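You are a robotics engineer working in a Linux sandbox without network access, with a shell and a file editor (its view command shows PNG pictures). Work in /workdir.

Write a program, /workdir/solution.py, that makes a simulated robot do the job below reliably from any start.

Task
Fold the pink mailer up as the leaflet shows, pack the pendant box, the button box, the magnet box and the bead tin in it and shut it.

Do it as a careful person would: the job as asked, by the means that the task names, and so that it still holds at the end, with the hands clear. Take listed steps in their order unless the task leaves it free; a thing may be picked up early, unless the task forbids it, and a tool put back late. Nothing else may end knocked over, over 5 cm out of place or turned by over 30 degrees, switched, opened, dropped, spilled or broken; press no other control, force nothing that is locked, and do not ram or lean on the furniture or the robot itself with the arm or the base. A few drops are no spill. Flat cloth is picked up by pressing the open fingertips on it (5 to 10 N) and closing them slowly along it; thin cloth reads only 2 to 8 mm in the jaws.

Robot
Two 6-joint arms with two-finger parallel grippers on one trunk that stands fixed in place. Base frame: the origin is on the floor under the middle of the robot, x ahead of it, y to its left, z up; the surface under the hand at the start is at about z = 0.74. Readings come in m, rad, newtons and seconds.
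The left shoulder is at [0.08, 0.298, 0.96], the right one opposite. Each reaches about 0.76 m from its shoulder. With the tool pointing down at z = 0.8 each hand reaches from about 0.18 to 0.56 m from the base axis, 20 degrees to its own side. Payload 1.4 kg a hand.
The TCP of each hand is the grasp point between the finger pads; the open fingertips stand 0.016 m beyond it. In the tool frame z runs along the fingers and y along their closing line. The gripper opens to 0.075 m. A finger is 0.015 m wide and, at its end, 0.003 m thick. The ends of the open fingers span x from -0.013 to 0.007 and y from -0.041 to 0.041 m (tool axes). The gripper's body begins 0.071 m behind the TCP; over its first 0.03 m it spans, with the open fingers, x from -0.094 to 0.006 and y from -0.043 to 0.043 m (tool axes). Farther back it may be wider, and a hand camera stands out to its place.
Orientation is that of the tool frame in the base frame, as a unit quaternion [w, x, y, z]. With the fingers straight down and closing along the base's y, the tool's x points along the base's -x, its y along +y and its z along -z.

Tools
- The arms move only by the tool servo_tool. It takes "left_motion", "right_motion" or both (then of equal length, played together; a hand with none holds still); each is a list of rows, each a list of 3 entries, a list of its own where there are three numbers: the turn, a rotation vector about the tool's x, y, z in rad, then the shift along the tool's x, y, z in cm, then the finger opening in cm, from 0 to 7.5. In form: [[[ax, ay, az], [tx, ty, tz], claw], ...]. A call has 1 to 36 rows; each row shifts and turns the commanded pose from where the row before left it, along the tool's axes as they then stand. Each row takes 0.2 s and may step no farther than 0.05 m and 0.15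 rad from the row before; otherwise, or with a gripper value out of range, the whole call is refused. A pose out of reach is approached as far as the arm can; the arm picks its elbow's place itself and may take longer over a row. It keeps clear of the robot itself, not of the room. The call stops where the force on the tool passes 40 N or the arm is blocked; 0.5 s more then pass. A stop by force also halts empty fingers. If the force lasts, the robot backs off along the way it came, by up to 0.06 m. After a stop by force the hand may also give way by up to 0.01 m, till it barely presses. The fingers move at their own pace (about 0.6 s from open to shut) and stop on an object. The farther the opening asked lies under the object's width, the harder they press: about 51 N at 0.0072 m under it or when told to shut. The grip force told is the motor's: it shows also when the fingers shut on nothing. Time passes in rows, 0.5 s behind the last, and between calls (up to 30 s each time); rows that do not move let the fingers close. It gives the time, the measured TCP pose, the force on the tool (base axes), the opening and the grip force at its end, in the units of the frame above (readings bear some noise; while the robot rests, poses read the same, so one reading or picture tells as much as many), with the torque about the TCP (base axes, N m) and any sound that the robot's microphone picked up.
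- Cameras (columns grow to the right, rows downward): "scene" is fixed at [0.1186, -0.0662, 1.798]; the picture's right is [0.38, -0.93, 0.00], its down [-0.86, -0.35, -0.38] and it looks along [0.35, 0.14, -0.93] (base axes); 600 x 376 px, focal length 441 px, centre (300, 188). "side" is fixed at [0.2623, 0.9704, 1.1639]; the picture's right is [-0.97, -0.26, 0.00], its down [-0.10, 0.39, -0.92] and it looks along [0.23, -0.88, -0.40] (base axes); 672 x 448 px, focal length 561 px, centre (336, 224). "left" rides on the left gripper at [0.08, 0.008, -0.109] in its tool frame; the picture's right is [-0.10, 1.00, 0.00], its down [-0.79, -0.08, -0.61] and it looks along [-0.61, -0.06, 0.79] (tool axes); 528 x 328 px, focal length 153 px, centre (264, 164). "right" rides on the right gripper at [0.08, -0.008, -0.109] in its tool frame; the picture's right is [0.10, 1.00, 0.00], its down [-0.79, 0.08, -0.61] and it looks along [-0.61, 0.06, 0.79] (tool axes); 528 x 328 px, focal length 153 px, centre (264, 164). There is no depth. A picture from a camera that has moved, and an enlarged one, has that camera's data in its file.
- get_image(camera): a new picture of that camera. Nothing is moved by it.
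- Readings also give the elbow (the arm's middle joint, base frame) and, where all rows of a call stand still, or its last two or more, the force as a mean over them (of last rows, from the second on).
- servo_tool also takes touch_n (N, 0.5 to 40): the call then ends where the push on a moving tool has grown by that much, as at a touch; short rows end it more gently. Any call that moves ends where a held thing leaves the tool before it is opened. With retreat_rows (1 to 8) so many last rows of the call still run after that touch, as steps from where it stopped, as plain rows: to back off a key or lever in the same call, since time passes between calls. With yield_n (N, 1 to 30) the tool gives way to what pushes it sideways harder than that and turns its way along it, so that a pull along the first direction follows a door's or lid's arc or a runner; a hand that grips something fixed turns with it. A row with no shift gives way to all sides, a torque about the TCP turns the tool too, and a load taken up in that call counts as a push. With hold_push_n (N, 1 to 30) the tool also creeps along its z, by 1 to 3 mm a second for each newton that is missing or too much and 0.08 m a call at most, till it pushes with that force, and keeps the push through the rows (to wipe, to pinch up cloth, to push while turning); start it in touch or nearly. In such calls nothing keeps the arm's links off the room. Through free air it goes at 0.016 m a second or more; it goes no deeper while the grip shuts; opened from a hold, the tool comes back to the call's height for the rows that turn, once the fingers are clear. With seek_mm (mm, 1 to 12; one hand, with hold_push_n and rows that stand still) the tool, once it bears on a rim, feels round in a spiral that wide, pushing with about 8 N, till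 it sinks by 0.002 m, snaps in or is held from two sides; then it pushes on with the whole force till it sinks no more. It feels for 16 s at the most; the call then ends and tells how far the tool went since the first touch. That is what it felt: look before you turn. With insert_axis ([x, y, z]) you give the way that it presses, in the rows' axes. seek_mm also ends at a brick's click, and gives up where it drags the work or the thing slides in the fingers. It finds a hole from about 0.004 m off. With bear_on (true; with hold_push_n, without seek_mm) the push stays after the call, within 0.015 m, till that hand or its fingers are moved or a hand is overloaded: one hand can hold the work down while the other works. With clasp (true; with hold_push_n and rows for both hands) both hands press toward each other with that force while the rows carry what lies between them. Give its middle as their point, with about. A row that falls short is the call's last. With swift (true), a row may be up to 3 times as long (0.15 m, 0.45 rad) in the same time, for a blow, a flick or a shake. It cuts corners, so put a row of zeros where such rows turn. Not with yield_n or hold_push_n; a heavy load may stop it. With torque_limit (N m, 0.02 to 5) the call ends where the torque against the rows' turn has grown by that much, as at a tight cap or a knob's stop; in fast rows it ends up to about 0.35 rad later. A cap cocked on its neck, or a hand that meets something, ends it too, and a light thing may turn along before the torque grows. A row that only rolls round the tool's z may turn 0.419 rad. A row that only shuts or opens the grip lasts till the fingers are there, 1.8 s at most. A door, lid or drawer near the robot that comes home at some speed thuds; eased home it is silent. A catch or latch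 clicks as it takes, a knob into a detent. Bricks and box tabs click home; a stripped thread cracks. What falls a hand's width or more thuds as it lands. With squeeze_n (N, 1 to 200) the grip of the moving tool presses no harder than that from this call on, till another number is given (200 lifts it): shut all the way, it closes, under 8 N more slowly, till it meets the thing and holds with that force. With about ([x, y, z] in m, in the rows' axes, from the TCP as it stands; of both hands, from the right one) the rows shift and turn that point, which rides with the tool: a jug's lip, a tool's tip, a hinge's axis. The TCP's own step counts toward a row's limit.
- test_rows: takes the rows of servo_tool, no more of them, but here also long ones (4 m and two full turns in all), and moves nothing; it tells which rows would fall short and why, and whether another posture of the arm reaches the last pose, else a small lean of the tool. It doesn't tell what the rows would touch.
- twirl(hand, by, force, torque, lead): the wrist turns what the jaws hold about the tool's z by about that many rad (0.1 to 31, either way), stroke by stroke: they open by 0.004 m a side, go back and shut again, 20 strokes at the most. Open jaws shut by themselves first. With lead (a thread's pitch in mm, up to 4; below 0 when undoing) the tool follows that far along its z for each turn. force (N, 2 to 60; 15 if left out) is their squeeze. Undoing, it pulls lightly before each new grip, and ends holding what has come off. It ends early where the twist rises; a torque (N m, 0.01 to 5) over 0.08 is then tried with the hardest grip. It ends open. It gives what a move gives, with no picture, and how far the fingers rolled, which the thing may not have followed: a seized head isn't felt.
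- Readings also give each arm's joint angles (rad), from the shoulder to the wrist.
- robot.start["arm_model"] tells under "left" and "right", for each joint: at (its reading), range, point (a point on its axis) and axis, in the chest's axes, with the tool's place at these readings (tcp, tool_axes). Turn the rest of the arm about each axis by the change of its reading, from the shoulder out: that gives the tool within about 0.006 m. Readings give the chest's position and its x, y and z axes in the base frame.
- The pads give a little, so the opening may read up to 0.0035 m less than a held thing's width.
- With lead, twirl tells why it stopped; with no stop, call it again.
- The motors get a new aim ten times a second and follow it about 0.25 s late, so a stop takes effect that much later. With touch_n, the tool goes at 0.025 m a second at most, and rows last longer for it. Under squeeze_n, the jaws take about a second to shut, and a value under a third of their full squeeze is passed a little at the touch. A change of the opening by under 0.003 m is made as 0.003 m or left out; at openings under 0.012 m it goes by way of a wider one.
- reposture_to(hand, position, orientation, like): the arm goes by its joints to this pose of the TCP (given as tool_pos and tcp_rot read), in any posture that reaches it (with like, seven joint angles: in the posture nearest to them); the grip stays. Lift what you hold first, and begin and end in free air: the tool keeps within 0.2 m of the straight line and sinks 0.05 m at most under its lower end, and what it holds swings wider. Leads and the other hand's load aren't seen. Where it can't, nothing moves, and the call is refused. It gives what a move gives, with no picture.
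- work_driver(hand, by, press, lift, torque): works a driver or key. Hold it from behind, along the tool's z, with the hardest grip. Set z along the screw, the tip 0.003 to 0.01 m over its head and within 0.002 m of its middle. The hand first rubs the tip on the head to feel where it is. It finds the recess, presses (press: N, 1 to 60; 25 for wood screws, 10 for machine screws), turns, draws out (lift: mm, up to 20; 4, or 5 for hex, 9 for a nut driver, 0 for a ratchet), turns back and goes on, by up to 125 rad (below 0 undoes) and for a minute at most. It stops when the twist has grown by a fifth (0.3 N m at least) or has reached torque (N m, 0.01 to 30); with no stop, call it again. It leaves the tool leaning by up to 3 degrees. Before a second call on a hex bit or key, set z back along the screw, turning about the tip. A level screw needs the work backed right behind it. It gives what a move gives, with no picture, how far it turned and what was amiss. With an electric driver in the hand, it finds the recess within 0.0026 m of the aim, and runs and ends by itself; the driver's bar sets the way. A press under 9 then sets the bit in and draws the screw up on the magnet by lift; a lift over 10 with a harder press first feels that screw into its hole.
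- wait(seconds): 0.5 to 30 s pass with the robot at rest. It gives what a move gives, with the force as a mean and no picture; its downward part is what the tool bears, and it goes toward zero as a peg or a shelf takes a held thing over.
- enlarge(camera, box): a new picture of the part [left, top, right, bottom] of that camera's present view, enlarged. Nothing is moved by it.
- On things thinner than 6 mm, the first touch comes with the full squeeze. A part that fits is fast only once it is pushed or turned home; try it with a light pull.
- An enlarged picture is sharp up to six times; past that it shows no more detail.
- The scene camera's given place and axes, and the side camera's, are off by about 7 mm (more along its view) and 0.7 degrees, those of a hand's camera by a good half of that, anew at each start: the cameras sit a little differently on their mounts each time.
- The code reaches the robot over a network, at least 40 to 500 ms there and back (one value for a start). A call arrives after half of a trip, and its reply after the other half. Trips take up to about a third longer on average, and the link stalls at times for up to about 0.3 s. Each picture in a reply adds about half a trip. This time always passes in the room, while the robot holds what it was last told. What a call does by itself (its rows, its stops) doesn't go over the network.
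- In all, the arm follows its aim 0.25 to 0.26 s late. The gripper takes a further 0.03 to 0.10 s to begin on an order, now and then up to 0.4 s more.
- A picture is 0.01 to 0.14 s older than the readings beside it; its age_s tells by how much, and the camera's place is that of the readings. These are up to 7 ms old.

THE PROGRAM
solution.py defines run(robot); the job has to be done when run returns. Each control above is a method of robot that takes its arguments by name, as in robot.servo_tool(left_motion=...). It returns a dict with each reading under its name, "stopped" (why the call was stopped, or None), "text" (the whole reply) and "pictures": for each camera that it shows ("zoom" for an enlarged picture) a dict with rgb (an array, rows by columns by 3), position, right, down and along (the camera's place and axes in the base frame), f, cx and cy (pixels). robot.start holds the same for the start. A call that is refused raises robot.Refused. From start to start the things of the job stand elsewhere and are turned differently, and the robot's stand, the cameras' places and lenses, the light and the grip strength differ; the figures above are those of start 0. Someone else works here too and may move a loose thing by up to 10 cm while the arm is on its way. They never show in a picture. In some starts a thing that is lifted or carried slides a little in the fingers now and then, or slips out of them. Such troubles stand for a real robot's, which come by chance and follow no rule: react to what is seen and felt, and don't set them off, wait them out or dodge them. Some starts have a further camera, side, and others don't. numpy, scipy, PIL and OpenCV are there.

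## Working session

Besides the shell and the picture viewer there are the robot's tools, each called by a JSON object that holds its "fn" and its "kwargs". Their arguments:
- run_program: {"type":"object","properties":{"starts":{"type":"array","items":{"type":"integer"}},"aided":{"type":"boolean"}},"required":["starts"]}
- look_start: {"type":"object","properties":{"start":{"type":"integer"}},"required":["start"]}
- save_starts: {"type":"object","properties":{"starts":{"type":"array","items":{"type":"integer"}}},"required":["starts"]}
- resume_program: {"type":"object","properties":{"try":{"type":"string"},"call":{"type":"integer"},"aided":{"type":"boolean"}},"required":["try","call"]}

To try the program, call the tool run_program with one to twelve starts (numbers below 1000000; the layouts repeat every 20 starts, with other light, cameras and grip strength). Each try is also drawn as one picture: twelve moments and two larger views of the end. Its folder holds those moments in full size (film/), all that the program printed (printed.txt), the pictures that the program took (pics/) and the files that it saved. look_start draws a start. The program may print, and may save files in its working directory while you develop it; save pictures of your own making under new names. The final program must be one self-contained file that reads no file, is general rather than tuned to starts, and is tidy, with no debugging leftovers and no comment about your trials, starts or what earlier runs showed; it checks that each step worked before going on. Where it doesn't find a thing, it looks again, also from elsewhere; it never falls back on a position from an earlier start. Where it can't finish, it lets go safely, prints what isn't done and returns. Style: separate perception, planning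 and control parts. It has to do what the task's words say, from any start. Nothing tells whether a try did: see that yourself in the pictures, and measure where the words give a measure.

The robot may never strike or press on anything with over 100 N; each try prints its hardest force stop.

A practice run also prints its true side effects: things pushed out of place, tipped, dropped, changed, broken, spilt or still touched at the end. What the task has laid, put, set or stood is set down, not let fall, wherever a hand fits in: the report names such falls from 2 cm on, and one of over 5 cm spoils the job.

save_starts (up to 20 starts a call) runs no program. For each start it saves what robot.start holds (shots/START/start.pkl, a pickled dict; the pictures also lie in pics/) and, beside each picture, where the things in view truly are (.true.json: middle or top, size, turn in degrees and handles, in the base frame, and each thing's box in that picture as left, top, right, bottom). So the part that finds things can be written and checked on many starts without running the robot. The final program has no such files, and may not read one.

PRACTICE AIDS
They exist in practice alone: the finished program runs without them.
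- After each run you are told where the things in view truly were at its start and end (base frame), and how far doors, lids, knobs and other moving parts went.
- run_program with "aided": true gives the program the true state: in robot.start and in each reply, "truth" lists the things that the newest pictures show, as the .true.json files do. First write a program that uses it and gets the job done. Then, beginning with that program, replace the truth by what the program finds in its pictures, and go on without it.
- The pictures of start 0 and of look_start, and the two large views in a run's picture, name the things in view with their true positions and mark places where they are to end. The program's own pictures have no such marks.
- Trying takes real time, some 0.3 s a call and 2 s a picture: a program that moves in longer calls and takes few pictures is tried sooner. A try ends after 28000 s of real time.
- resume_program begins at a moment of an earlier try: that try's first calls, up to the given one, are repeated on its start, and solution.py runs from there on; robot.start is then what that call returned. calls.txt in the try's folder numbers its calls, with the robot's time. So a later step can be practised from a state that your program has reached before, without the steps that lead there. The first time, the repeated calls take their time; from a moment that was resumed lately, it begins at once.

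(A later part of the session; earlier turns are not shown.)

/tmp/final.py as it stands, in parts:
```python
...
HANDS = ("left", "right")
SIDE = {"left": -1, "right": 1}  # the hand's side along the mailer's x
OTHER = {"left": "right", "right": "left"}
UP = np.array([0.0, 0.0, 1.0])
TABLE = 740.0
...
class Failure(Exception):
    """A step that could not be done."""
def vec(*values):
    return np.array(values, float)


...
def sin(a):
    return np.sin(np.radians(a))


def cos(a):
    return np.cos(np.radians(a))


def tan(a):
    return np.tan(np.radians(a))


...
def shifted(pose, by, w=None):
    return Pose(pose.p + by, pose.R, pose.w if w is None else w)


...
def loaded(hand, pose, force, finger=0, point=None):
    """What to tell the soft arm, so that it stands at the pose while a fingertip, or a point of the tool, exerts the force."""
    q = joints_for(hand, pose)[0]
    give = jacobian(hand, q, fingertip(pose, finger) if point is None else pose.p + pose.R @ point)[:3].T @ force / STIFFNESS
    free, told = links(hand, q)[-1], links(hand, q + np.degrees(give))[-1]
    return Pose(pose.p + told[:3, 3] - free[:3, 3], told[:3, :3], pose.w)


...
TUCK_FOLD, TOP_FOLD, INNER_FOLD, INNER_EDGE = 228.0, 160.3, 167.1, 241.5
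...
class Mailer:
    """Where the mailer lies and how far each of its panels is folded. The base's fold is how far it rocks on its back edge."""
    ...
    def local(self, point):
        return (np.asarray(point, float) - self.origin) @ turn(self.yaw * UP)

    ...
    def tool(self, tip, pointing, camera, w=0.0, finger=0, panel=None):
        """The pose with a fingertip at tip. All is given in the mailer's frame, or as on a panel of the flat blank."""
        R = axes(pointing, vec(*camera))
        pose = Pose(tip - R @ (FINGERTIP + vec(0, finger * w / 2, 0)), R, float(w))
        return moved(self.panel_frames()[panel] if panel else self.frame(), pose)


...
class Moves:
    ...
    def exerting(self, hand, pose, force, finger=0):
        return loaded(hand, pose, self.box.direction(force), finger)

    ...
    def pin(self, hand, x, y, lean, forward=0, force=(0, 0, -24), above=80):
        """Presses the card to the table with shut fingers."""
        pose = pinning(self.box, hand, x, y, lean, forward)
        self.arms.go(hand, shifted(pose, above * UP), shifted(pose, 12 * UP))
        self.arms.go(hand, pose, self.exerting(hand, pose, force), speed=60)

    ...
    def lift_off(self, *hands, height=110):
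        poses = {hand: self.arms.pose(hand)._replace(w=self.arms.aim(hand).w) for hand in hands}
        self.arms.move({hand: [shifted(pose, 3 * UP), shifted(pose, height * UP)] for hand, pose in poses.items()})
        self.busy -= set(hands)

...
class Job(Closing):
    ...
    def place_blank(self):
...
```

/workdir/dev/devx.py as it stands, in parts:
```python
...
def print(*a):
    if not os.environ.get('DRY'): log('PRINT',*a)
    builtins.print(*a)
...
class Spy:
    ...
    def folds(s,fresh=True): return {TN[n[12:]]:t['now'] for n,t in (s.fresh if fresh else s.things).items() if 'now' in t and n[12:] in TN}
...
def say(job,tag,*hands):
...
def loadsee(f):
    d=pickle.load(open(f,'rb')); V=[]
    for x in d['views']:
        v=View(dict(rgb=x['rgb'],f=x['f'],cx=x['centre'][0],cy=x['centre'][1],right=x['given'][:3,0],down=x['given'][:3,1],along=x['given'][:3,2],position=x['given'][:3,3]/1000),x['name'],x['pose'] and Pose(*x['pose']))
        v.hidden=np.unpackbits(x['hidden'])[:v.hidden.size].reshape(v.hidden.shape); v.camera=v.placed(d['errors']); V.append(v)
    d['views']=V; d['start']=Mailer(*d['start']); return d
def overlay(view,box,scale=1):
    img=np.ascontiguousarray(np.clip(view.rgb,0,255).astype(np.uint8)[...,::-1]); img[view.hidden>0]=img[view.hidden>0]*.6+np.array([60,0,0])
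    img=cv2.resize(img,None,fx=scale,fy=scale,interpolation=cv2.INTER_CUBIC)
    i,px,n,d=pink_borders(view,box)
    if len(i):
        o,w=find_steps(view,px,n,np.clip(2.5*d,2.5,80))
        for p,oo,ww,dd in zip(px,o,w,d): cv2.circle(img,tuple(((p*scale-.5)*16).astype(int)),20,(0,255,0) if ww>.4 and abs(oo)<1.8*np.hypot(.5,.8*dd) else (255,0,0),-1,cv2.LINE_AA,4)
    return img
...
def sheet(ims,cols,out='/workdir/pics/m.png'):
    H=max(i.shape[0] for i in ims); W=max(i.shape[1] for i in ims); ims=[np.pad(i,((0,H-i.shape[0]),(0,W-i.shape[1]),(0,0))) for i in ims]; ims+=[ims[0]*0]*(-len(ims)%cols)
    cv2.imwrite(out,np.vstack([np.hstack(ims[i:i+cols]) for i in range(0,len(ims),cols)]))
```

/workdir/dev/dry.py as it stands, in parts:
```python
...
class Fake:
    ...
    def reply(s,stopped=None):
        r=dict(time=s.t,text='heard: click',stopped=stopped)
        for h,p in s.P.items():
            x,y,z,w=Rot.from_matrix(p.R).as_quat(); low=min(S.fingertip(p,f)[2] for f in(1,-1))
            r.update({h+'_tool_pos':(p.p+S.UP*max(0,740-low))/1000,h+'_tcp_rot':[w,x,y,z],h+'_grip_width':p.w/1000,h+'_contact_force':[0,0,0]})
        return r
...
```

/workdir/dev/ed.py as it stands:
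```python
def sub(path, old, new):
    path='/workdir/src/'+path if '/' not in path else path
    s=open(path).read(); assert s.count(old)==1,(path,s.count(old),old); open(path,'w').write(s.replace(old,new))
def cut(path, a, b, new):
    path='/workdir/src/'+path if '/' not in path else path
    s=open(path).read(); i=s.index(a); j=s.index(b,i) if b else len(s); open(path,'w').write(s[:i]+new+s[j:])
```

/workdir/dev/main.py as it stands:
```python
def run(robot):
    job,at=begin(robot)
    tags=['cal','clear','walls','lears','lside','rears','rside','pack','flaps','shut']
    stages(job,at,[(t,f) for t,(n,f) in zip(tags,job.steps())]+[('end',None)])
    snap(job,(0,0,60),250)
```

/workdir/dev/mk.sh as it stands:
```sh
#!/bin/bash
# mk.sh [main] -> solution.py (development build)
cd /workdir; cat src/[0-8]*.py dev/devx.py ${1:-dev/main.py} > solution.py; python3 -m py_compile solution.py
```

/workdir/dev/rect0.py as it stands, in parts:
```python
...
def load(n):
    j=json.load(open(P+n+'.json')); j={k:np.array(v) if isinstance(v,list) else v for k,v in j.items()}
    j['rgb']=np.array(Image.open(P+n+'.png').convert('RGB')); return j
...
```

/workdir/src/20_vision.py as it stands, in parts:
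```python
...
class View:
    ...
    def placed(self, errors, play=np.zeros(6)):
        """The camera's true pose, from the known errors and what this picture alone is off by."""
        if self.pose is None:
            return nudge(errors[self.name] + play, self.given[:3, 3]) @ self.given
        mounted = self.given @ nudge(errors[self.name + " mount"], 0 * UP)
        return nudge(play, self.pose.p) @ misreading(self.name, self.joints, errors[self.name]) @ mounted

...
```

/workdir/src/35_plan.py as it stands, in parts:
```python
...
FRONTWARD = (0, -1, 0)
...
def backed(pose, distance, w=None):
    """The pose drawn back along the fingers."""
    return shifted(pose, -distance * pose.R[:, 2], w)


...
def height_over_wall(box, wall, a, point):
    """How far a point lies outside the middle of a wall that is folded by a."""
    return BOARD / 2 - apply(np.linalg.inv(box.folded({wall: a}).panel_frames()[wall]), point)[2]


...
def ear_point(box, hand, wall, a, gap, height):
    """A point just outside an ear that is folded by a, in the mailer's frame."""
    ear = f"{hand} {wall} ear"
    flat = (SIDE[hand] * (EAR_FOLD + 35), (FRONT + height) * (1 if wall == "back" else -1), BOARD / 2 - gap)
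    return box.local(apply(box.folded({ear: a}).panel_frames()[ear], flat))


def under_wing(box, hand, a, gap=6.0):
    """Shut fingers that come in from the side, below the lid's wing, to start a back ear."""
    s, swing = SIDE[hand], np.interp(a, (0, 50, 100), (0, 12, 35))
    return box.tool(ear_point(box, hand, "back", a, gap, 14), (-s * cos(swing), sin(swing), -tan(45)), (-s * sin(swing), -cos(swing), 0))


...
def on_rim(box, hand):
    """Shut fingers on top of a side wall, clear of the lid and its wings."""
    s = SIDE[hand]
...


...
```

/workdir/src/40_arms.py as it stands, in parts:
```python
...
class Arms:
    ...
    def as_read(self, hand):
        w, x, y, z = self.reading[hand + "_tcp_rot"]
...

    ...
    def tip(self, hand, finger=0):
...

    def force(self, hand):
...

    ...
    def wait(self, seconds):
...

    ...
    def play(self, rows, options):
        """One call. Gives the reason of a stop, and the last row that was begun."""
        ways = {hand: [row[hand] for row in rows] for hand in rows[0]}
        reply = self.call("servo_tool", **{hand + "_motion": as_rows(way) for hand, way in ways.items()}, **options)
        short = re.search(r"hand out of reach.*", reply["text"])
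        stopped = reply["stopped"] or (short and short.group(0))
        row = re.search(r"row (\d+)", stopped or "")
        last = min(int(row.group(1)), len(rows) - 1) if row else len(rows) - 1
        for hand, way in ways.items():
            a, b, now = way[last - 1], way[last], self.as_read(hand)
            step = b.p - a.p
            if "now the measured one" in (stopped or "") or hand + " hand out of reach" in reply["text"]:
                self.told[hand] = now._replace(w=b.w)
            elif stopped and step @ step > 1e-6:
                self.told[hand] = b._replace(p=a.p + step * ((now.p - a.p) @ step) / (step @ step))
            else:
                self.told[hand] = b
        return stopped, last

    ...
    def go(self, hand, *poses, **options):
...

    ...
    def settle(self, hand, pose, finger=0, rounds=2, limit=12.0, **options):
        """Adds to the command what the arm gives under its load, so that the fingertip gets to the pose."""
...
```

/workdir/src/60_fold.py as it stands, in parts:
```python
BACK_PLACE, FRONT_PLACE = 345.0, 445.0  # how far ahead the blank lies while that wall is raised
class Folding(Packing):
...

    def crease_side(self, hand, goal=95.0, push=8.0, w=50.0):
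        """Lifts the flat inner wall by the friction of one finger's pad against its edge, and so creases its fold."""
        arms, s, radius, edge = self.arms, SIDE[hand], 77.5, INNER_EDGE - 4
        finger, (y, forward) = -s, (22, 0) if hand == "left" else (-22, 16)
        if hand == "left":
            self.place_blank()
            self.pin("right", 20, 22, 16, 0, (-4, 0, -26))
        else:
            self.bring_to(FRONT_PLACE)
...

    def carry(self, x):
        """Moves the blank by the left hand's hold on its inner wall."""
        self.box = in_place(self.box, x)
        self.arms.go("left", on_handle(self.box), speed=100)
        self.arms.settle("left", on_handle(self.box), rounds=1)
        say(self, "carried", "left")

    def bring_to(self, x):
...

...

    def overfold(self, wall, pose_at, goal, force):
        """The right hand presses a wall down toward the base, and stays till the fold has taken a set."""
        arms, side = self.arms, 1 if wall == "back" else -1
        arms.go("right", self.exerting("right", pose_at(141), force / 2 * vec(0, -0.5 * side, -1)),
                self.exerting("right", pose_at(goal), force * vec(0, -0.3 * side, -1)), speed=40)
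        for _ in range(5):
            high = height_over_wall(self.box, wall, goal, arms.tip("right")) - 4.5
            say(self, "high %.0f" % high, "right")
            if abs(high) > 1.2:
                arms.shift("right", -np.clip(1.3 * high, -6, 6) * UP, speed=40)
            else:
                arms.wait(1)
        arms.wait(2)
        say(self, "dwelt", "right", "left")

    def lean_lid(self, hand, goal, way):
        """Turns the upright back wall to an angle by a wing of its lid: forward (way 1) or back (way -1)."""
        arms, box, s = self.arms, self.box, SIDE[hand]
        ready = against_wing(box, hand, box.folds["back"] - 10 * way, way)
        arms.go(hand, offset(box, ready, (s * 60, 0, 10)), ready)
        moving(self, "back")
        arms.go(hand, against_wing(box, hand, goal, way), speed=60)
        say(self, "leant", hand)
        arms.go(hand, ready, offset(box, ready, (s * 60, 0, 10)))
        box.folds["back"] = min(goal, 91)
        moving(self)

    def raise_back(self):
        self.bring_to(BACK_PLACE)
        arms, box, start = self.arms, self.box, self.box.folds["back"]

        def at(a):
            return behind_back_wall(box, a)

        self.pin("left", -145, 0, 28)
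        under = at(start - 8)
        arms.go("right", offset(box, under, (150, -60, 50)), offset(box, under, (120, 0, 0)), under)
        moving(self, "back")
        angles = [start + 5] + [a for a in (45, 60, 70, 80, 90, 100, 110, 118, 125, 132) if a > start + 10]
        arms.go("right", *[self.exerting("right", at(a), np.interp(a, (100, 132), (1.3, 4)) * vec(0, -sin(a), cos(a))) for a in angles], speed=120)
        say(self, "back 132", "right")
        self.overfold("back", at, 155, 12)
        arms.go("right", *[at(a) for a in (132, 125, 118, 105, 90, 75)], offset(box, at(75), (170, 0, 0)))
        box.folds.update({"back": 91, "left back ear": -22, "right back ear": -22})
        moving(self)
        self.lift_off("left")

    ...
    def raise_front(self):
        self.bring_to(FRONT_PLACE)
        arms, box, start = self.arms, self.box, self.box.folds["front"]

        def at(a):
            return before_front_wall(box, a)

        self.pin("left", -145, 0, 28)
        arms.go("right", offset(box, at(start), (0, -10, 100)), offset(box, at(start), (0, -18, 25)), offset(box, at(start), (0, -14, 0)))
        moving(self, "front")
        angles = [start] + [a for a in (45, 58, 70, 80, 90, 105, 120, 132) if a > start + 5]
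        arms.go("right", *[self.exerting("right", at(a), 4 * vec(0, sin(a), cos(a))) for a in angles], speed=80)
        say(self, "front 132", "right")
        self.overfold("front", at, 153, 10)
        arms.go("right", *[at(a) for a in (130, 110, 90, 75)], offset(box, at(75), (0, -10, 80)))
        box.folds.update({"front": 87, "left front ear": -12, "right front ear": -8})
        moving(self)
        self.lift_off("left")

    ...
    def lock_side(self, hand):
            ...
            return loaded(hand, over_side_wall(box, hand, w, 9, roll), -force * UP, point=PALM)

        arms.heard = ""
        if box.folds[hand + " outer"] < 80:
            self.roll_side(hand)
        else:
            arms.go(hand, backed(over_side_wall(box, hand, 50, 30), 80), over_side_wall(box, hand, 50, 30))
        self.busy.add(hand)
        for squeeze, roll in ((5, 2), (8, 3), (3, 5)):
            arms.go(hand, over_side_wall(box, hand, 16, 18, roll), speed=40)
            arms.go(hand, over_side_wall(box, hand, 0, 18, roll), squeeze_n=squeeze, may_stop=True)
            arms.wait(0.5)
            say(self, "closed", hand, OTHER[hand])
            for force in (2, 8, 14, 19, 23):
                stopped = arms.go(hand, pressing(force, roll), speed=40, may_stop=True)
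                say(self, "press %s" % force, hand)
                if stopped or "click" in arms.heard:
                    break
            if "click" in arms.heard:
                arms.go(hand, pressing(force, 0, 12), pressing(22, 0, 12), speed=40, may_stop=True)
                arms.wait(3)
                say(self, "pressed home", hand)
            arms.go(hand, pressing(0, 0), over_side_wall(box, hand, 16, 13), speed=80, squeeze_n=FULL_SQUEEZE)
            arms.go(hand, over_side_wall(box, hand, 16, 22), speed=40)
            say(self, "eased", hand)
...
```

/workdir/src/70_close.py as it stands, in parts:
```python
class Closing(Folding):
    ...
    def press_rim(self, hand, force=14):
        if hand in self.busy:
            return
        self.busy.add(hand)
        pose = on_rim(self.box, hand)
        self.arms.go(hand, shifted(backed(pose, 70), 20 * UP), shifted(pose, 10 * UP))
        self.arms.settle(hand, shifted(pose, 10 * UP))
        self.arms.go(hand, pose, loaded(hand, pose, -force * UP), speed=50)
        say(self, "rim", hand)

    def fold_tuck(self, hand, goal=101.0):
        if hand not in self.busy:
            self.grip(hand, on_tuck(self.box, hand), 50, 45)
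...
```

```bash
cd /workdir && python3 - <<'EOF'
import sys; sys.path.insert(0,'dev')
from ed import *
sub('40_arms.py','''        for hand, way in ways.items():
            a, b, now = way[last - 1]''','''        for hand in set(HANDS) - set(ways) if reply["stopped"] else ():  # a stop also resets the command of a hand at rest
            self.told[hand] = self.as_read(hand)._replace(w=self.told[hand].w)
        for hand, way in ways.items():
            a, b, now = way[last - 1]''')
cut('60_fold.py','    def crease_side(','    def carry(','''    def crease_side(self, hand, push=8.0, w=50.0):
        """Lifts the flat inner wall by the friction of one finger's pad against its edge, and so creases its fold."""
        arms, s, radius, edge = self.arms, SIDE[hand], 77.5, INNER_EDGE - 4
        finger, y = -s, self.rng.uniform(18, 28) * -s
        if hand == "left":
            self.place_blank()
            self.pin("right", 20, 22, 16, 0, (-4, 0, -26))
        else:
            self.bring_to(FRONT_PLACE)
            self.pin("left", -15, -12, 18, 20, (4, 0, -26))

        def at(out, up, inward=0.0, upward=0.0, lean=10.0):
            forward = np.interp(up, (45, 70), (0, 16)) if hand == "right" else 0  # clear of the raised lid
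            pose = self.box.tool((s * out, y, up), (-s * tan(lean), tan(forward), -1), FRONTWARD, w, finger)
            return self.exerting(hand, pose, (-s * inward, 0, upward), finger)

        arms.go(hand, at(INNER_EDGE + 10, 100), at(INNER_EDGE + 10, 10))
        table = 0.0
        for _ in range(4):
            arms.go(hand, at(INNER_EDGE + 9, table), at(INNER_EDGE + 9, table, 0, -7), speed=50)
            table += (arms.force(hand)[2] - 8) / 3
            say(self, "table %.1f" % table, (hand, finger))
            if arms.force(hand)[2] > 5:
                break
        arms.go(hand, at(INNER_EDGE + 7, table, 2, -2), at(edge, table, 3, -3), at(edge, table, push, -4), speed=50)
        say(self, "edge", (hand, finger))

        def lifted(a):
            """From 40 degrees on, the finger may slip down behind the wall."""
            along, across = np.interp(a, (0, 15, 35, 45, 60, 95), (push, 14, 14, 8, 3, 0)), 1.8 * min(1, a / 20)
            r = np.interp(a, (38, 55, 95), (radius, 73, 70))
            return at(edge - radius + r * cos(a) + np.interp(a, (40, 95), (0, 7)), table + r * sin(a),
                      along * cos(a) + across * sin(a), across * cos(a) - along * sin(a), np.interp(a, (0, 25, 36, 55, 95), (10, 2, 2, 20, 24)))

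        arms.go(hand, at(edge, table, push, -2), *[lifted(a) for a in (2, 5, 10, 20, 30)], speed=70)
        say(self, "lift 30", (hand, finger))
        if np.linalg.norm(arms.force(hand)) < 5:
            raise Failure("the finger slipped off the edge of the %s wall" % hand)
        for a in (42, 52, 62, 72, 80, 88, 95):
            arms.go(hand, lifted(a - 5), lifted(a), speed=60)
            say(self, "lift %d" % a, (hand, finger))
            if s * self.box.local(arms.tip(hand, finger))[0] < 184 and np.linalg.norm(arms.force(hand)) > 4:
                break  # still on the edge, and so the wall is upright sooner
        arms.wait(2)
        say(self, "creased", (hand, finger))
        arms.go(hand, at(225, 70, lean=24), at(245, 85, lean=22), at(255, 130, lean=20))
        self.lift_off(OTHER[hand])
        self.box.folds[hand + " inner"] = 38

''')
sub('60_fold.py','finger, y = -s, self.rng.uniform(18, 28) * -s','finger, y = -s, -22 * s')
cut('60_fold.py','    def overfold(','    def lean_lid(','''    def overfold(self, wall, pose_at, goal, force):
        """The right hand presses a wall down toward the base, harder while it stands too high, till the fold has taken a set."""
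        arms, side = self.arms, 1 if wall == "back" else -1
        pressing = self.exerting("right", pose_at(goal), force * vec(0, -0.3 * side, -1))
        arms.go("right", self.exerting("right", pose_at(141), force / 2 * vec(0, -0.5 * side, -1)), pressing, speed=40)
        for _ in range(6):
            high = height_over_wall(self.box, wall, goal, arms.tip("right")) - 4.5
            say(self, "high %.0f" % high, "right")
            arms.go("right", shifted(pressing, -np.clip(1.5 * high, -4, 10) * UP), speed=40)
        arms.wait(2)
        say(self, "dwelt", "right", "left")

''')
sub('60_fold.py','self.overfold("back", at, 155, 12)','self.overfold("back", at, 154, 11)')
sub('60_fold.py','self.overfold("front", at, 153, 10)','self.overfold("front", at, 155, 10)')
sub('60_fold.py','((5, 2), (8, 3), (3, 5))','((3, 5), (3, 7), (6, 3))')
sub('60_fold.py','''if stopped or "click" in arms.heard:''','''if stopped or "click" in arms.heard or arms.force(hand)[2] > 32:''')
sub('35_plan.py','''    s, swing = SIDE[hand], np.interp(a, (0, 50, 100), (0, 12, 35))
    return box.tool(ear_point(box, hand, "back", a, gap, 14), (-s * cos(swing), sin(swing), -tan(45)),''','''    s, swing, pitch = SIDE[hand], np.interp(a, (0, 50, 100), (0, 12, 35)), np.interp(box.folds[hand + " inner"], (36, 52), (46, 51))
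    return box.tool(ear_point(box, hand, "back", a, gap, 14), (-s * cos(swing), sin(swing), -tan(pitch)),''')
sub('70_close.py','''        if hand in self.busy:
            return
        self.busy.add(hand)
        pose = on_rim(self.box, hand)
        self.arms.go(hand, shifted(backed(pose, 70), 20 * UP), shifted(pose, 10 * UP))
        self.arms.settle(hand, shifted(pose, 10 * UP))
        self.arms.go(hand, pose, loaded(hand, pose, -force * UP), speed=50)
''','''        pose = on_rim(self.box, hand)
        if hand not in self.busy:
            self.arms.go(hand, shifted(backed(pose, 70), 20 * UP), shifted(pose, 10 * UP))
            self.arms.settle(hand, shifted(pose, 10 * UP))
            self.arms.go(hand, pose, speed=50)
        self.busy.add(hand)
        self.arms.go(hand, loaded(hand, pose, -force * UP), speed=50)
''')
EOF
cat dev/vs.py; sed -n 1,260p src/20_vision.py
```

```text
import sys; sys.path.insert(0,'/workdir'); from solution import *
def true_box(d):
    t=d['truth']; return Mailer((t[0][0],t[0][1],TABLE),t[1],d['folds'])
if __name__=='__main__':
    ims=[]
    for f in sys.argv[1:]:
        d=loadsee(f); b=true_box(d)
        ims+=[overlay(v,b) for v in d['views']]
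    sheet(ims,3)

# ----------------------------------------------------------------------------
# Perception
# ----------------------------------------------------------------------------

class View:
    """A picture with its camera. A hand's camera comes with the hand's pose as it was read."""

    def __init__(self, picture, name="scene", pose=None):
        self.name, self.pose = name, pose
        self.rgb = np.asarray(picture["rgb"], np.float32)
        self.f, self.centre = picture["f"], vec(picture["cx"], picture["cy"])
        self.given = rigid(np.c_[picture["right"], picture["down"], picture["along"]], 1000 * vec(*picture["position"]))
        self.camera = self.given
        self.joints = joints_for(name, pose)[0] if pose else None
        self.hidden = np.zeros(self.rgb.shape[:2], np.uint8)
        smooth = cv2.GaussianBlur(self.rgb, (0, 0), 0.8)
        red, green, blue = np.moveaxis(smooth, -1, 0)
        self.pink = (red + blue - 2 * green) / (red + green + blue + 60)
        self.colour = np.log(smooth + 20)

    def placed(self, errors, play=np.zeros(6)):
        """The camera's true pose, from the known errors and what this picture alone is off by."""
        if self.pose is None:
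            return nudge(errors[self.name] + play, self.given[:3, 3]) @ self.given
        mounted = self.given @ nudge(errors[self.name + " mount"], 0 * UP)
        return nudge(play, self.pose.p) @ misreading(self.name, self.joints, errors[self.name]) @ mounted

    def project(self, points, camera=None):
        camera = self.camera if camera is None else camera
        seen = (np.asarray(points, float) - camera[:3, 3]) @ camera[:3, :3]
        return self.centre + self.f * seen[..., :2] / np.maximum(seen[..., 2:], 1.0)

    def rays(self, pixels):
        flat = (np.asarray(pixels, float) - self.centre) / self.f
        return np.concatenate([flat, np.ones_like(flat[..., :1])], -1) @ self.camera[:3, :3].T

    def on_plane(self, pixels, z):
        rays = self.rays(pixels)
        return self.camera[:3, 3] + rays * ((z - self.camera[2, 3]) / rays[..., 2:])

    def sample(self, image, pixels, order=1, outside=0.0):
        """Pixel (i, j) covers the columns i to i + 1 and the rows j to j + 1."""
        return ndimage.map_coordinates(image, [pixels[..., 1] - 0.5, pixels[..., 0] - 0.5], order=order, cval=outside)

    def silhouette(self, solids, margin):
        """Marks what these convex solids cover, widened by a margin in mm."""
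        mask = np.zeros_like(self.hidden)
        for corners in solids:
            depth = (corners - self.camera[:3, 3]) @ self.camera[:3, 2]
            if (depth > 15).sum() > 2:
                hull = cv2.convexHull(np.clip(self.project(corners[depth > 15]), -5000, 5000).astype(np.int32))
                cv2.fillConvexPoly(mask, hull, 1)
                if margin:
                    cv2.polylines(mask, [hull], True, 1, int(np.clip(2 * margin * self.f / depth[depth > 15].mean(), 1, 60)))
        return mask


def gripper_solids(hand, w):
    """Convex pieces of a gripper, in tool axes."""
    def block(*spans):
        return np.array(np.meshgrid(*spans), float).reshape(3, -1).T

    blade = ([(7, 0, 16), (-3, 0, 16), (7, 3, 16), (-3, 3, 16), (7, 0, -9), (-23, 0, -9), (7, 7, -9), (-23, 5, -9)],
             [(7, 0, -9), (-23, 0, -9), (7, 7, -9), (-23, 5, -9), (7, 0, -46), (-62, 0, -46), (7, 22, -46), (-62, 14, -46)],
             [(7, 0, -46), (-62, 0, -46), (7, 22, -46), (-62, 14, -46), (7, 0, -71), (7, 30, -71), (-92, 0, -58), (-92, 18, -71)])
    solids = [np.array(piece, float) * (1, f, 1) + (0, f * w / 2, 0) for f in (1, -1) for piece in blade]
    stalk = -8 * SIDE[hand]
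    return solids + [block((-90, 6), (-45, 45), (-88, -71)), block((-73, -15), (-29, 29), (-135, -88)),
                     block((-20, 85), (stalk - 6, stalk + 6), (-134, -120)), block((70, 106), (stalk - 14, stalk + 14), (-135, -105))]


def arm_solids(hand, pose):
    """Convex pieces of a whole arm, in the world."""
    def rod(a, b, radius):
        ring = np.array([(cos(t), sin(t), 0) for t in range(0, 360, 45)]) @ axes(vec(*b) - a, vec(3, 5, 8)).T * radius * 1.08
        return np.r_[ring + a, ring + b]

    frames = links(hand, joints_for(hand, pose)[0])
    rods = ((1, (0, 0, 0), (0, 0, 264), 34), (1, (0, -48, 264), (0, 48, 264), 34), (2, (0, 0, 0), (-60, 0, 55), 33),
            (2, (-60, 0, 45), (-60, 0, 245), 28), (3, (0, -35, 0), (0, 35, 0), 30), (3, (25, 0, -20), (25, 0, -55), 28),
            (3, (38, 0, -74), (92, 0, -74), 29), (4, (0, 0, 28), (0, 0, -36), 30))
    return ([apply(frames[link], rod(a, b, radius)) for link, a, b, radius in rods]
            + [apply(rigid(pose.R, pose.p), piece) for piece in gripper_solids(hand, pose.w)])


class Slab:
    """A panel as a convex solid, with points along the outlines of its two faces."""

    def __init__(self, name):
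        outline = PANELS[name].outline
        folds = [p for n, p in PANELS.items() if p.parent and name in (n, p.parent)]
        planes, pink, points, tangents = [(0, 0, 1, -BOARD), (0, 0, -1, 0)], [True, True], [], []
        for a, b in zip(outline, np.roll(outline, -1, 0)):
            along = unit(b - a)
            out = vec(along[1], -along[0])
            out *= np.sign(out @ (a - outline.mean(0)))
            planes.append((*out, 0, -out @ a))
            pink.append(any(abs(out @ p.outward) > 0.999 and abs((a - p.fold) @ p.outward) < 1 for p in folds))
            count = int(np.linalg.norm(b - a) / 5)
            for share in (np.arange(count) + 0.5) / max(count, 1):
                x, y = a + share * (b - a)
                if not (name == "front" and abs(x) < 13 and y < -RIM + 1 or name.endswith("inner") and abs(y) < 11):
                    points += [(x, y, 0), (x, y, BOARD)]
                    tangents += [(*along, 0)] * 2
        self.planes, self.pink = np.array(planes, float), np.array(pink)
        self.points, self.tangents = np.reshape(points, (-1, 3)), np.reshape(tangents, (-1, 3))


SLABS = {name: Slab(name) for name in PANELS}


def cast(frames, origin, rays):
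    """For each ray, the depth at which it meets the mailer and whether it meets a pink face there."""
    depth, pink = np.full(len(rays), np.inf), np.zeros(len(rays), bool)
    for name, slab in SLABS.items():
        R, p = frames[name][:3, :3], frames[name][:3, 3]
        rate = rays @ (R @ slab.planes[:, :3].T)
        rate[np.abs(rate) < 1e-9] = 1e-9
        crossing = -(slab.planes[:, :3] @ (R.T @ (origin - p)) + slab.planes[:, 3]) / rate
        entering = np.where(rate < 0, crossing, -np.inf)
        enter = entering.max(1)
        hit = (enter < np.where(rate > 0, crossing, np.inf).min(1)) & (enter > 0) & (enter < depth)
        depth[hit], pink[hit] = enter[hit], slab.pink[entering.argmax(1)[hit]]
    return depth, pink


OUTLINE_OWNER = np.array([name for name, slab in SLABS.items() for _ in slab.points])


def outline_points(frames, ahead=0.0):
    return np.concatenate([apply(frames[name], slab.points + ahead * slab.tangents) for name, slab in SLABS.items()])


def pink_borders(view, box, chosen=True):
    """The outline points at which the view should show pink ending: index, pixel, way out of the pink, pixels per mm."""
    frames = box.panel_frames()
    points = outline_points(frames)
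    pixels = view.project(points)
    tangents = view.project(outline_points(frames, 1.0)) - pixels
    length = np.linalg.norm(tangents, axis=1)
    depth = (points - view.camera[:3, 3]) @ view.camera[:3, 2]
    index = np.flatnonzero(chosen & (depth > 25) & (length * depth / view.f > 0.25) & (view.sample(view.hidden, pixels, 0, 1) == 0))
    pixels, depth = pixels[index], depth[index]
    normals = tangents[index, ::-1] * (1, -1) / length[index, None]
    wide = np.maximum(1.5, 2.6 * view.f / depth)[:, None]
    beside = np.concatenate([pixels + step * normals for step in (-wide, -1.5, -0.3, 0.3, 1.5, wide)])
    far, pink = (values.reshape(6, -1) for values in cast(frames, view.camera[:3, 3], view.rays(beside)))
    slit = pink[0] & pink[5] & (np.abs(far[0] - depth) < 10) & (np.abs(far[5] - depth) < 10)
    keep = (np.minimum(far[2], far[3]) > depth - 6) & (pink[1] == pink[2]) & (pink[3] == pink[4]) & (pink[2] != pink[3]) & ~slit
    return index[keep], pixels[keep], (normals * np.where(pink[2], 1, -1)[:, None])[keep], view.f / depth[keep]


def find_steps(view, pixels, normals, reach):
    """Along each normal, within reach (pixels), the offset of the best fall from pink, and its strength."""
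    offsets = np.arange(-int(reach.max()) - 2, int(reach.max()) + 3)
    line = pixels[:, None] + offsets[:, None] * normals[:, None]
    across = normals[:, None, ::-1] * (1, -1)
    profile = sum(view.sample(view.pink, line + k * across) for k in (-1.5, 0, 1.5)) / 3
    fall = profile[:, :-2] - profile[:, 2:]
    fall[view.sample(view.hidden, line[:, 1:-1], 0, 1) > 0] = 0
    merit = np.minimum(fall, 0.08 + fall / 10) * np.exp(-(offsets[1:-1] / reach[:, None]) ** 2)
    merit[:, [0, -1]] = -1
    merit[:, 1:-1][(fall[:, 1:-1] < fall[:, :-2]) | (fall[:, 1:-1] < fall[:, 2:])] = -1
    rows, best = np.arange(len(pixels)), np.clip(merit.argmax(1), 1, fall.shape[1] - 2)
    before, peak, after = (fall[rows, best + k] for k in (-1, 0, 1))
    fine = np.clip((after - before) / np.maximum(2 * (2 * peak - before - after), 1e-6), -0.5, 0.5)
    found = offsets[1:-1][best] + fine
    return found, np.where(np.abs(found) <= reach, np.clip((peak - 0.012) / 0.03, 0, 1), 0)


def pink_votes(view, box):
    """For each pixel, 1 if it is as pink as the mailer, -1 if it is not, and 0 if that can't be told."""
    near = (view.silhouette(box.corners(), 30) > 0) & (view.hidden == 0)
    level = np.percentile(view.pink[near], 80) if near.any() else 0.0
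    return np.clip((view.pink - level + 0.085) / 0.02, -1, 1) * (view.hidden == 0)


def evidence(view, votes, box, chosen):
    """How well a view bears out the mailer: by the pink that it covers, and by the chosen outline points."""
    index, pixels, normals, scale = pink_borders(view, box, chosen)
    total = (votes * view.silhouette(box.corners(), 0)).sum() * (np.linalg.norm(box.origin - view.camera[:3, 3]) / view.f) ** 2 / 80
    if len(index):
        offsets, strength = find_steps(view, pixels, normals, np.clip(4 * scale, 2.5, 80))
        total += (strength * np.exp(-(offsets / np.hypot(1, 3 * scale)) ** 2) - 0.35).sum()
    return total


SWINGS = {"base": (0, 21, 2), "front": (0, 111, 3), "back": (0, 105, 2), "lid": (-20, 101, 3), "tuck": (-10, 121, 3),
          "ear": (-60, 141, 5), "wing": (-10, 141, 4), "outer": (0, 91, 3), "inner": (0, 131, 3)}


def scan_fold(views, box, name):
    """The angle of one fold that the views bear out best. Where they tell little, the angle stays."""
    chosen, votes = np.isin(OUTLINE_OWNER, hanging_on(name)), [pink_votes(view, box) for view in views]
    angles = np.r_[box.folds[name], np.arange(*SWINGS[name.split()[-1]])]
    totals = vec(*[sum(evidence(*seen, box.folded({name: a}), chosen) for seen in zip(views, votes)) for a in angles])
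    totals[0] += 4
    return angles[totals.argmax()]


class Fit:
    """Fits the mailer, and if asked the robot's errors, to the borders of the pink in some views.

    spread names the mailer's unknowns ("x", "y", "yaw" or a panel) with the standard deviations of their first
    guesses. With doubt, the covariance of the errors that LEARNED lists, these are fitted too."""

    LEARNED = [("scene", k) for k in range(6)] + [(hand, k) for hand in HANDS for k in range(9)]
    PLAY = vec(1.2, 1.2, 1.0, 0.2, 0.2, 0.2)  # of a hand's camera, from picture to picture

    def __init__(self, box, views, errors, spread, doubt=None):
        self.start, self.views, self.known = box.copy(), views, errors
        spread = {**spread, **{(i, k): self.PLAY[k] for i, view in enumerate(views) if view.pose for k in range(6)}}
        self.names, self.prior = list(spread), np.diag(vec(*spread.values()) ** -2.0)
        if doubt is not None:
            self.names, self.prior = self.LEARNED + self.names, linalg.block_diag(np.linalg.inv(doubt), self.prior)
        self.values = np.zeros(len(self.names))

    def state(self, values):
        """The mailer, the errors, and each view's play."""
        box, errors = self.start.copy(), {name: known.copy() for name, known in self.known.items()}
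        errors.update({i: np.zeros(6) for i in range(len(self.views))})
        for name, value in zip(self.names, values):
            if isinstance(name, tuple):
                errors[name[0]][name[1]] += value
            elif name in box.folds:
                box.folds[name] += value
            elif name == "yaw":
                box.yaw += value
            else:
                box.origin["xyz".index(name)] += value
        return box, errors

    def measure(self, reach):
        """Looks for each border within reach (mm). Gives their outline indices, misses (pixels),
        tolerances, strengths, and how the misses change with the unknowns."""
        self.box, self.errors = self.state(self.values)
        points = outline_points(self.box.panel_frames())
        others = [self.state(self.values + 0.1 * e) for e in np.eye(len(self.names))]
        shifts = {k: outline_points(box.panel_frames()) for k, (box, _) in enumerate(others) if isinstance(self.names[k], str)}
        found = [(np.zeros(0, int), *np.zeros((3, 0)), np.zeros((0, len(self.names))))]
        for i, view in enumerate(self.views):
            view.camera = view.placed(self.errors, self.errors[i])
            index, pixels, normals, scale = pink_borders(view, self.box)
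            if len(index):
                offsets, strength = find_steps(view, pixels, normals, np.clip(reach * scale, 2.5, 80))
                slopes = np.zeros((len(index), len(self.names)))
                for k, (name, (_, errors)) in enumerate(zip(self.names, others)):
                    if k in shifts:
                        slopes[:, k] = ((view.project(shifts[k][index]) - pixels) * normals).sum(1) / 0.1
                    elif name[0] in (i, view.name):
                        slopes[:, k] = ((view.project(points[index], view.placed(errors, errors[i])) - pixels) * normals).sum(1) / 0.1
                found.append((index, -offsets, np.hypot(0.5, max(reach / 3, 0.8) * scale), strength, slopes))
        return [np.concatenate(part) for part in zip(*found)]

    def refine(self, reaches=(14, 10, 6, 4, 2.5, 2.5)):
        for reach in reaches:
            _, miss, noise, strength, slopes = self.measure(reach)
            step = np.zeros(len(self.names))
            for _ in range(5):
```

```bash
cd /workdir && dev/mk.sh && sed -n 260,296p src/20_vision.py; ls runs/061_start0/see_* | head -30 | tr '\n' ' '; grep " see " runs/061_start0/log.txt | cut -c1-60 | head -12; DRY=1 python3 dev/vs.py runs/061_start0/see_211.pkl
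```

```text
            for _ in range(5):
                trust = strength / (1 + ((miss + slopes @ step) / noise) ** 2) ** 2 / (2 * noise) ** 2
                normal = slopes.T @ (slopes * trust[:, None]) + self.prior
                step = -np.linalg.solve(normal, slopes.T @ (trust * miss) + self.prior @ self.values)
            self.values = self.values + step
        self.covariance = np.linalg.inv(normal)
        self.deviation = dict(zip(self.names, np.sqrt(np.diag(self.covariance))))
        index, miss, noise, strength, _ = self.measure(2.5)
        good = strength * np.exp(-(miss / noise / 1.8) ** 2)
        self.agreement = {name: (good[OUTLINE_OWNER[index] == name].sum(), (OUTLINE_OWNER[index] == name).sum()) for name in PANELS}
        return self

    def score(self, names=PANELS):
        """The share of these panels' expected borders that were found."""
        good, count = np.reshape([self.agreement[name] for name in names], (-1, 2)).sum(0)
        return good / (count + 5)

    def belies(self, name):
        """Whether the views miss most of the borders that go with a fold."""
        good, count = np.sum([self.agreement[other] for other in hanging_on(name)], 0)
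        return good < 0.4 * (count - 8)


def finger_outline(w):
    """Points along the open fingers' outline as their own camera sees it, and the outline's direction there."""
    corners = np.array([(6.7, 19.25, -42), (6.7, 6.3, -11), (6.7, 2.2, 14), (6.7, 0, 14), (-7.7, 0, 14), (-26.1, 0, -11), (-39.2, 0, -32)])
    sides = ((0, np.linspace(0.1, 0.85, 8)), (1, np.linspace(0.2, 0.85, 5)), (2, [0.5, 0.6]),
             (4, np.linspace(0.15, 0.9, 6)), (5, np.linspace(0.2, 0.9, 4)))
    points = np.array([corners[k] + t * (corners[k + 1] - corners[k]) for k, shares in sides for t in shares]) + (0, w / 2, 0)
    along = np.array([unit(corners[k + 1] - corners[k]) for k, shares in sides for _ in shares])
    return np.r_[points, points * (1, -1, 1)], np.r_[along, along * (-1, 1, -1)]


def fit_mount(views):
    """How a hand's camera sits off its given place, from where it shows the open fingers."""
    view, mount = views[0], np.zeros(6)
    light = cv2.GaussianBlur(np.mean([v.rgb.max(2) for v in views], 0), (0, 0), 0.6)
runs/061_start0/see_005.pkl runs/061_start0/see_009.pkl runs/061_start0/see_013.pkl runs/061_start0/see_017.pkl runs/061_start0/see_021.pkl runs/061_start0/see_056.pkl runs/061_start0/see_068.pkl runs/061_start0/see_076.pkl runs/061_start0/see_093.pkl runs/061_start0/see_114.pkl runs/061_start0/see_131.pkl runs/061_start0/see_141.pkl runs/061_start0/see_160.pkl runs/061_start0/see_177.pkl runs/061_start0/see_194.pkl runs/061_start0/see_211.pkl    see 5 (409,182,-74.1) sc 0.66 
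   see 9 (409,182,-73.9) sc 0.61 
   see 13 (408,182,-73.9) sc 0.73 
   see 17 (408,182,-73.9) sc 0.65 
   see 21 (408,182,-73.9) sc 0.68 
   see 56 (408,182,-73.9) sc 0.65 
   see 68 (345,22,-87.4) sc 0.58 
   see 76 (337,3,-89.4) sc 0.54 
   see 93 (337,3,-89.4) sc 0.56 miss [ 0.1 -0.3] -0.1 LI=35/
   see 114 (345,-1,-89.7) sc 0.53 miss [-0.1  1.1] 0.3 BW=28
   see 131 (345,-1,-90.3) sc 0.54 miss [-0.4  0.4] -0.1 BW=9
   see 141 (345,-1,-90.2) sc 0.55 miss [0.8 0.3] -0.3 BW=78/
```

View /workdir/pics/m.png

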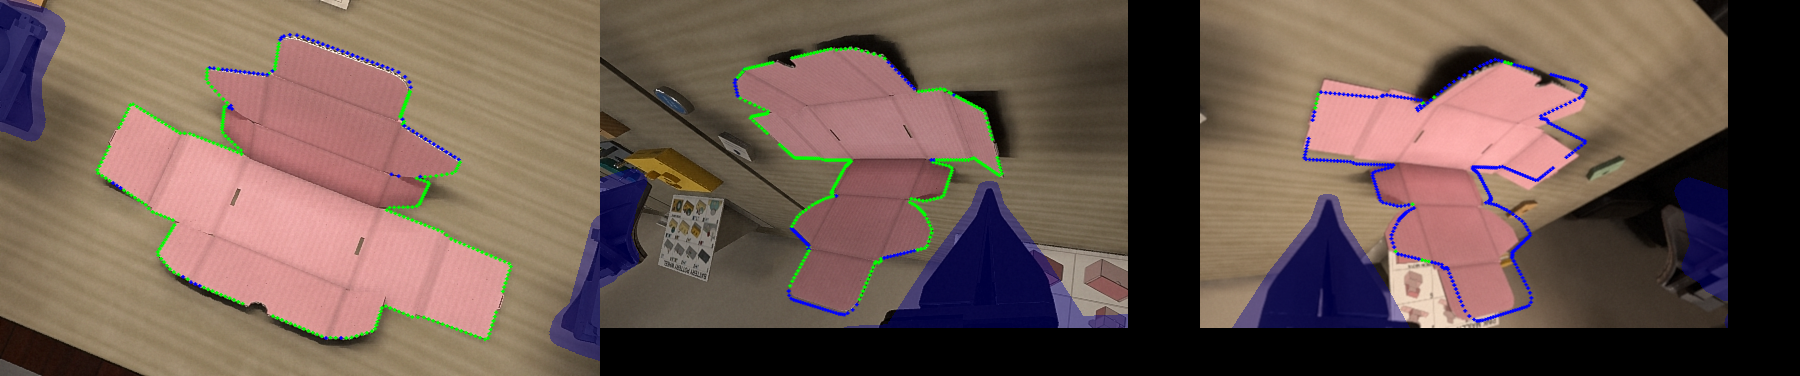

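```bash
cd /workdir && sed -n 296,330p src/20_vision.py; cat > dev/cal.py <<'EOF'
import sys,os; os.environ['DRY']='1'; sys.path.insert(0,'/workdir'); from solution import *
for d in sys.argv[1:]:
    f=sorted(glob.glob(d+'/see_*.pkl'))[5]; e=pickle.load(open(f,'rb'))['errors']
    print(d[5:]); 
    for h in HANDS: print('  ',h[0],e[h],e[h+' mount'])
EOF
python3 dev/cal.py runs/061_start{0,1,4,5} runs/063_start32 | tr -s ' '; DRY=1 python3 - <<'EOF'
import sys; sys.path.insert(0,'/workdir'); from solution import *
ims=[]
for n in (5,9,13,17,21,56):
    d=loadsee('runs/061_start0/see_%03d.pkl'%n); e=loadsee('runs/061_start0/see_056.pkl'); v=d['views'][2]; v.camera=v.placed(e['errors'])
    ims.append(overlay(v,Mailer((408,182,TABLE),-73.9)))
sheet(ims,3)
EOF
```

```text
    light = cv2.GaussianBlur(np.mean([v.rgb.max(2) for v in views], 0), (0, 0), 0.6)
    points, along = finger_outline(view.pose.w)
    in_tool = np.linalg.inv(rigid(view.pose.R, view.pose.p)) @ view.given

    def seen(values, ahead=0):
        return view.project(points + ahead * along, in_tool @ nudge(values, 0 * UP))

    for reach in (10, 6, 3, 2.5):
        normals = np.array([unit(t[::-1] * (-1, 1)) for t in seen(mount, 1) - seen(mount)])
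        offsets = np.arange(-reach, reach + 0.01, 0.25)
        profile = view.sample(light, seen(mount)[:, None] + offsets[:, None] * normals[:, None])
        rise = profile[:, 4:] - profile[:, :-4]
        found = seen(mount) + offsets[2:-2][rise.argmax(1), None] * normals
        strength = np.clip((rise.max(1) - 6) / 12, 0, 1)
        mount = optimize.least_squares(lambda m: np.r_[((seen(m) - found) * normals).sum(1) * strength / 0.5, m / (2, 2, 5, 0.3, 0.3, 0.3)],
                                       mount, loss="soft_l1").x
    return mount


class Plan:
    """The table as seen from straight above, in cells of some mm: rows along x, columns along y."""

    def __init__(self, cell, low=(-50, -700), high=(950, 750)):
        self.cell, self.low = cell, vec(*low)
        self.places = np.stack(np.meshgrid(*[np.arange(a, b, cell) for a, b in zip(low, high)], indexing="ij"), -1) + cell / 2

    def cells(self, points):
        return tuple(np.moveaxis(((points - self.low) / self.cell).astype(int), -1, 0))

    def draw(self, view, image, z=TABLE):
        """A picture's values in each cell, and whether the view shows the cell."""
        pixels = view.project(np.concatenate([self.places, np.full_like(self.places[..., :1], z)], -1))
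        layers = [view.sample(layer, pixels) for layer in np.moveaxis(np.atleast_3d(image), -1, 0)]
        return np.squeeze(np.stack(layers, -1)), view.sample(view.hidden, pixels, 0, 1) == 0

061_start0
 l [ 9.7 -2.3 -0.2 -0. -0.5 0.7 1. 2.3 2.1] [ 1.8 0.5 0.1 -0.2 0. -0.3]
 r [-2.5 2.2 -0.6 0.2 -0.1 0.1 -0.7 0.7 2.4] [ 2.1 -4.9 -3.8 0.1 -0. -0.2]
061_start1
 l [ 6.3 -2.6 0.9 -0.3 -0.5 0.9 -0.5 1.2 2.9] [-0.1 -0.2 4.9 -0.2 -0.1 -0.2]
 r [ 6.8 3.9 2.2 -0.3 -0.5 0.7 0.7 0.2 4.2] [-0.9 -0. 4.1 0.1 0. -0.5]
061_start4
 l [-4.5 3.1 4.9 0.1 0.2 0.6 -0.1 -0. 0.9] [-1.6 -0.7 -0.7 -0. -0.3 -0.1]
 r [ 6.6 3.7 -1.2 0.1 -0.5 1.4 2.3 -1. -5.1] [ 2.4 1.2 9.6 -0. 0.1 -0.5]
061_start5
 l [11.1 -0.1 1. 0.1 -0.2 0.3 1.3 0. 2.4] [ 0.3 0.2 -7.4 -0.1 -0. 0.2]
 r [-0.7 5.4 0.9 -0.1 -0.3 0.1 -1.5 -0.3 3.3] [ 0.3 -2.2 3.4 -0.1 0. -0. ]
063_start32
 l [11. -2.4 0.5 0.8 -0.5 0.5 0.8 -0.8 1. ] [-0.3 -2.3 0.4 -0. -0.1 0. ]
 r [ 5.1 4.3 0.8 0.5 -0.7 0.5 -1.6 -2.1 -3.4] [-0.6 0.8 -4.3 -0. -0.2 -0.2]
```

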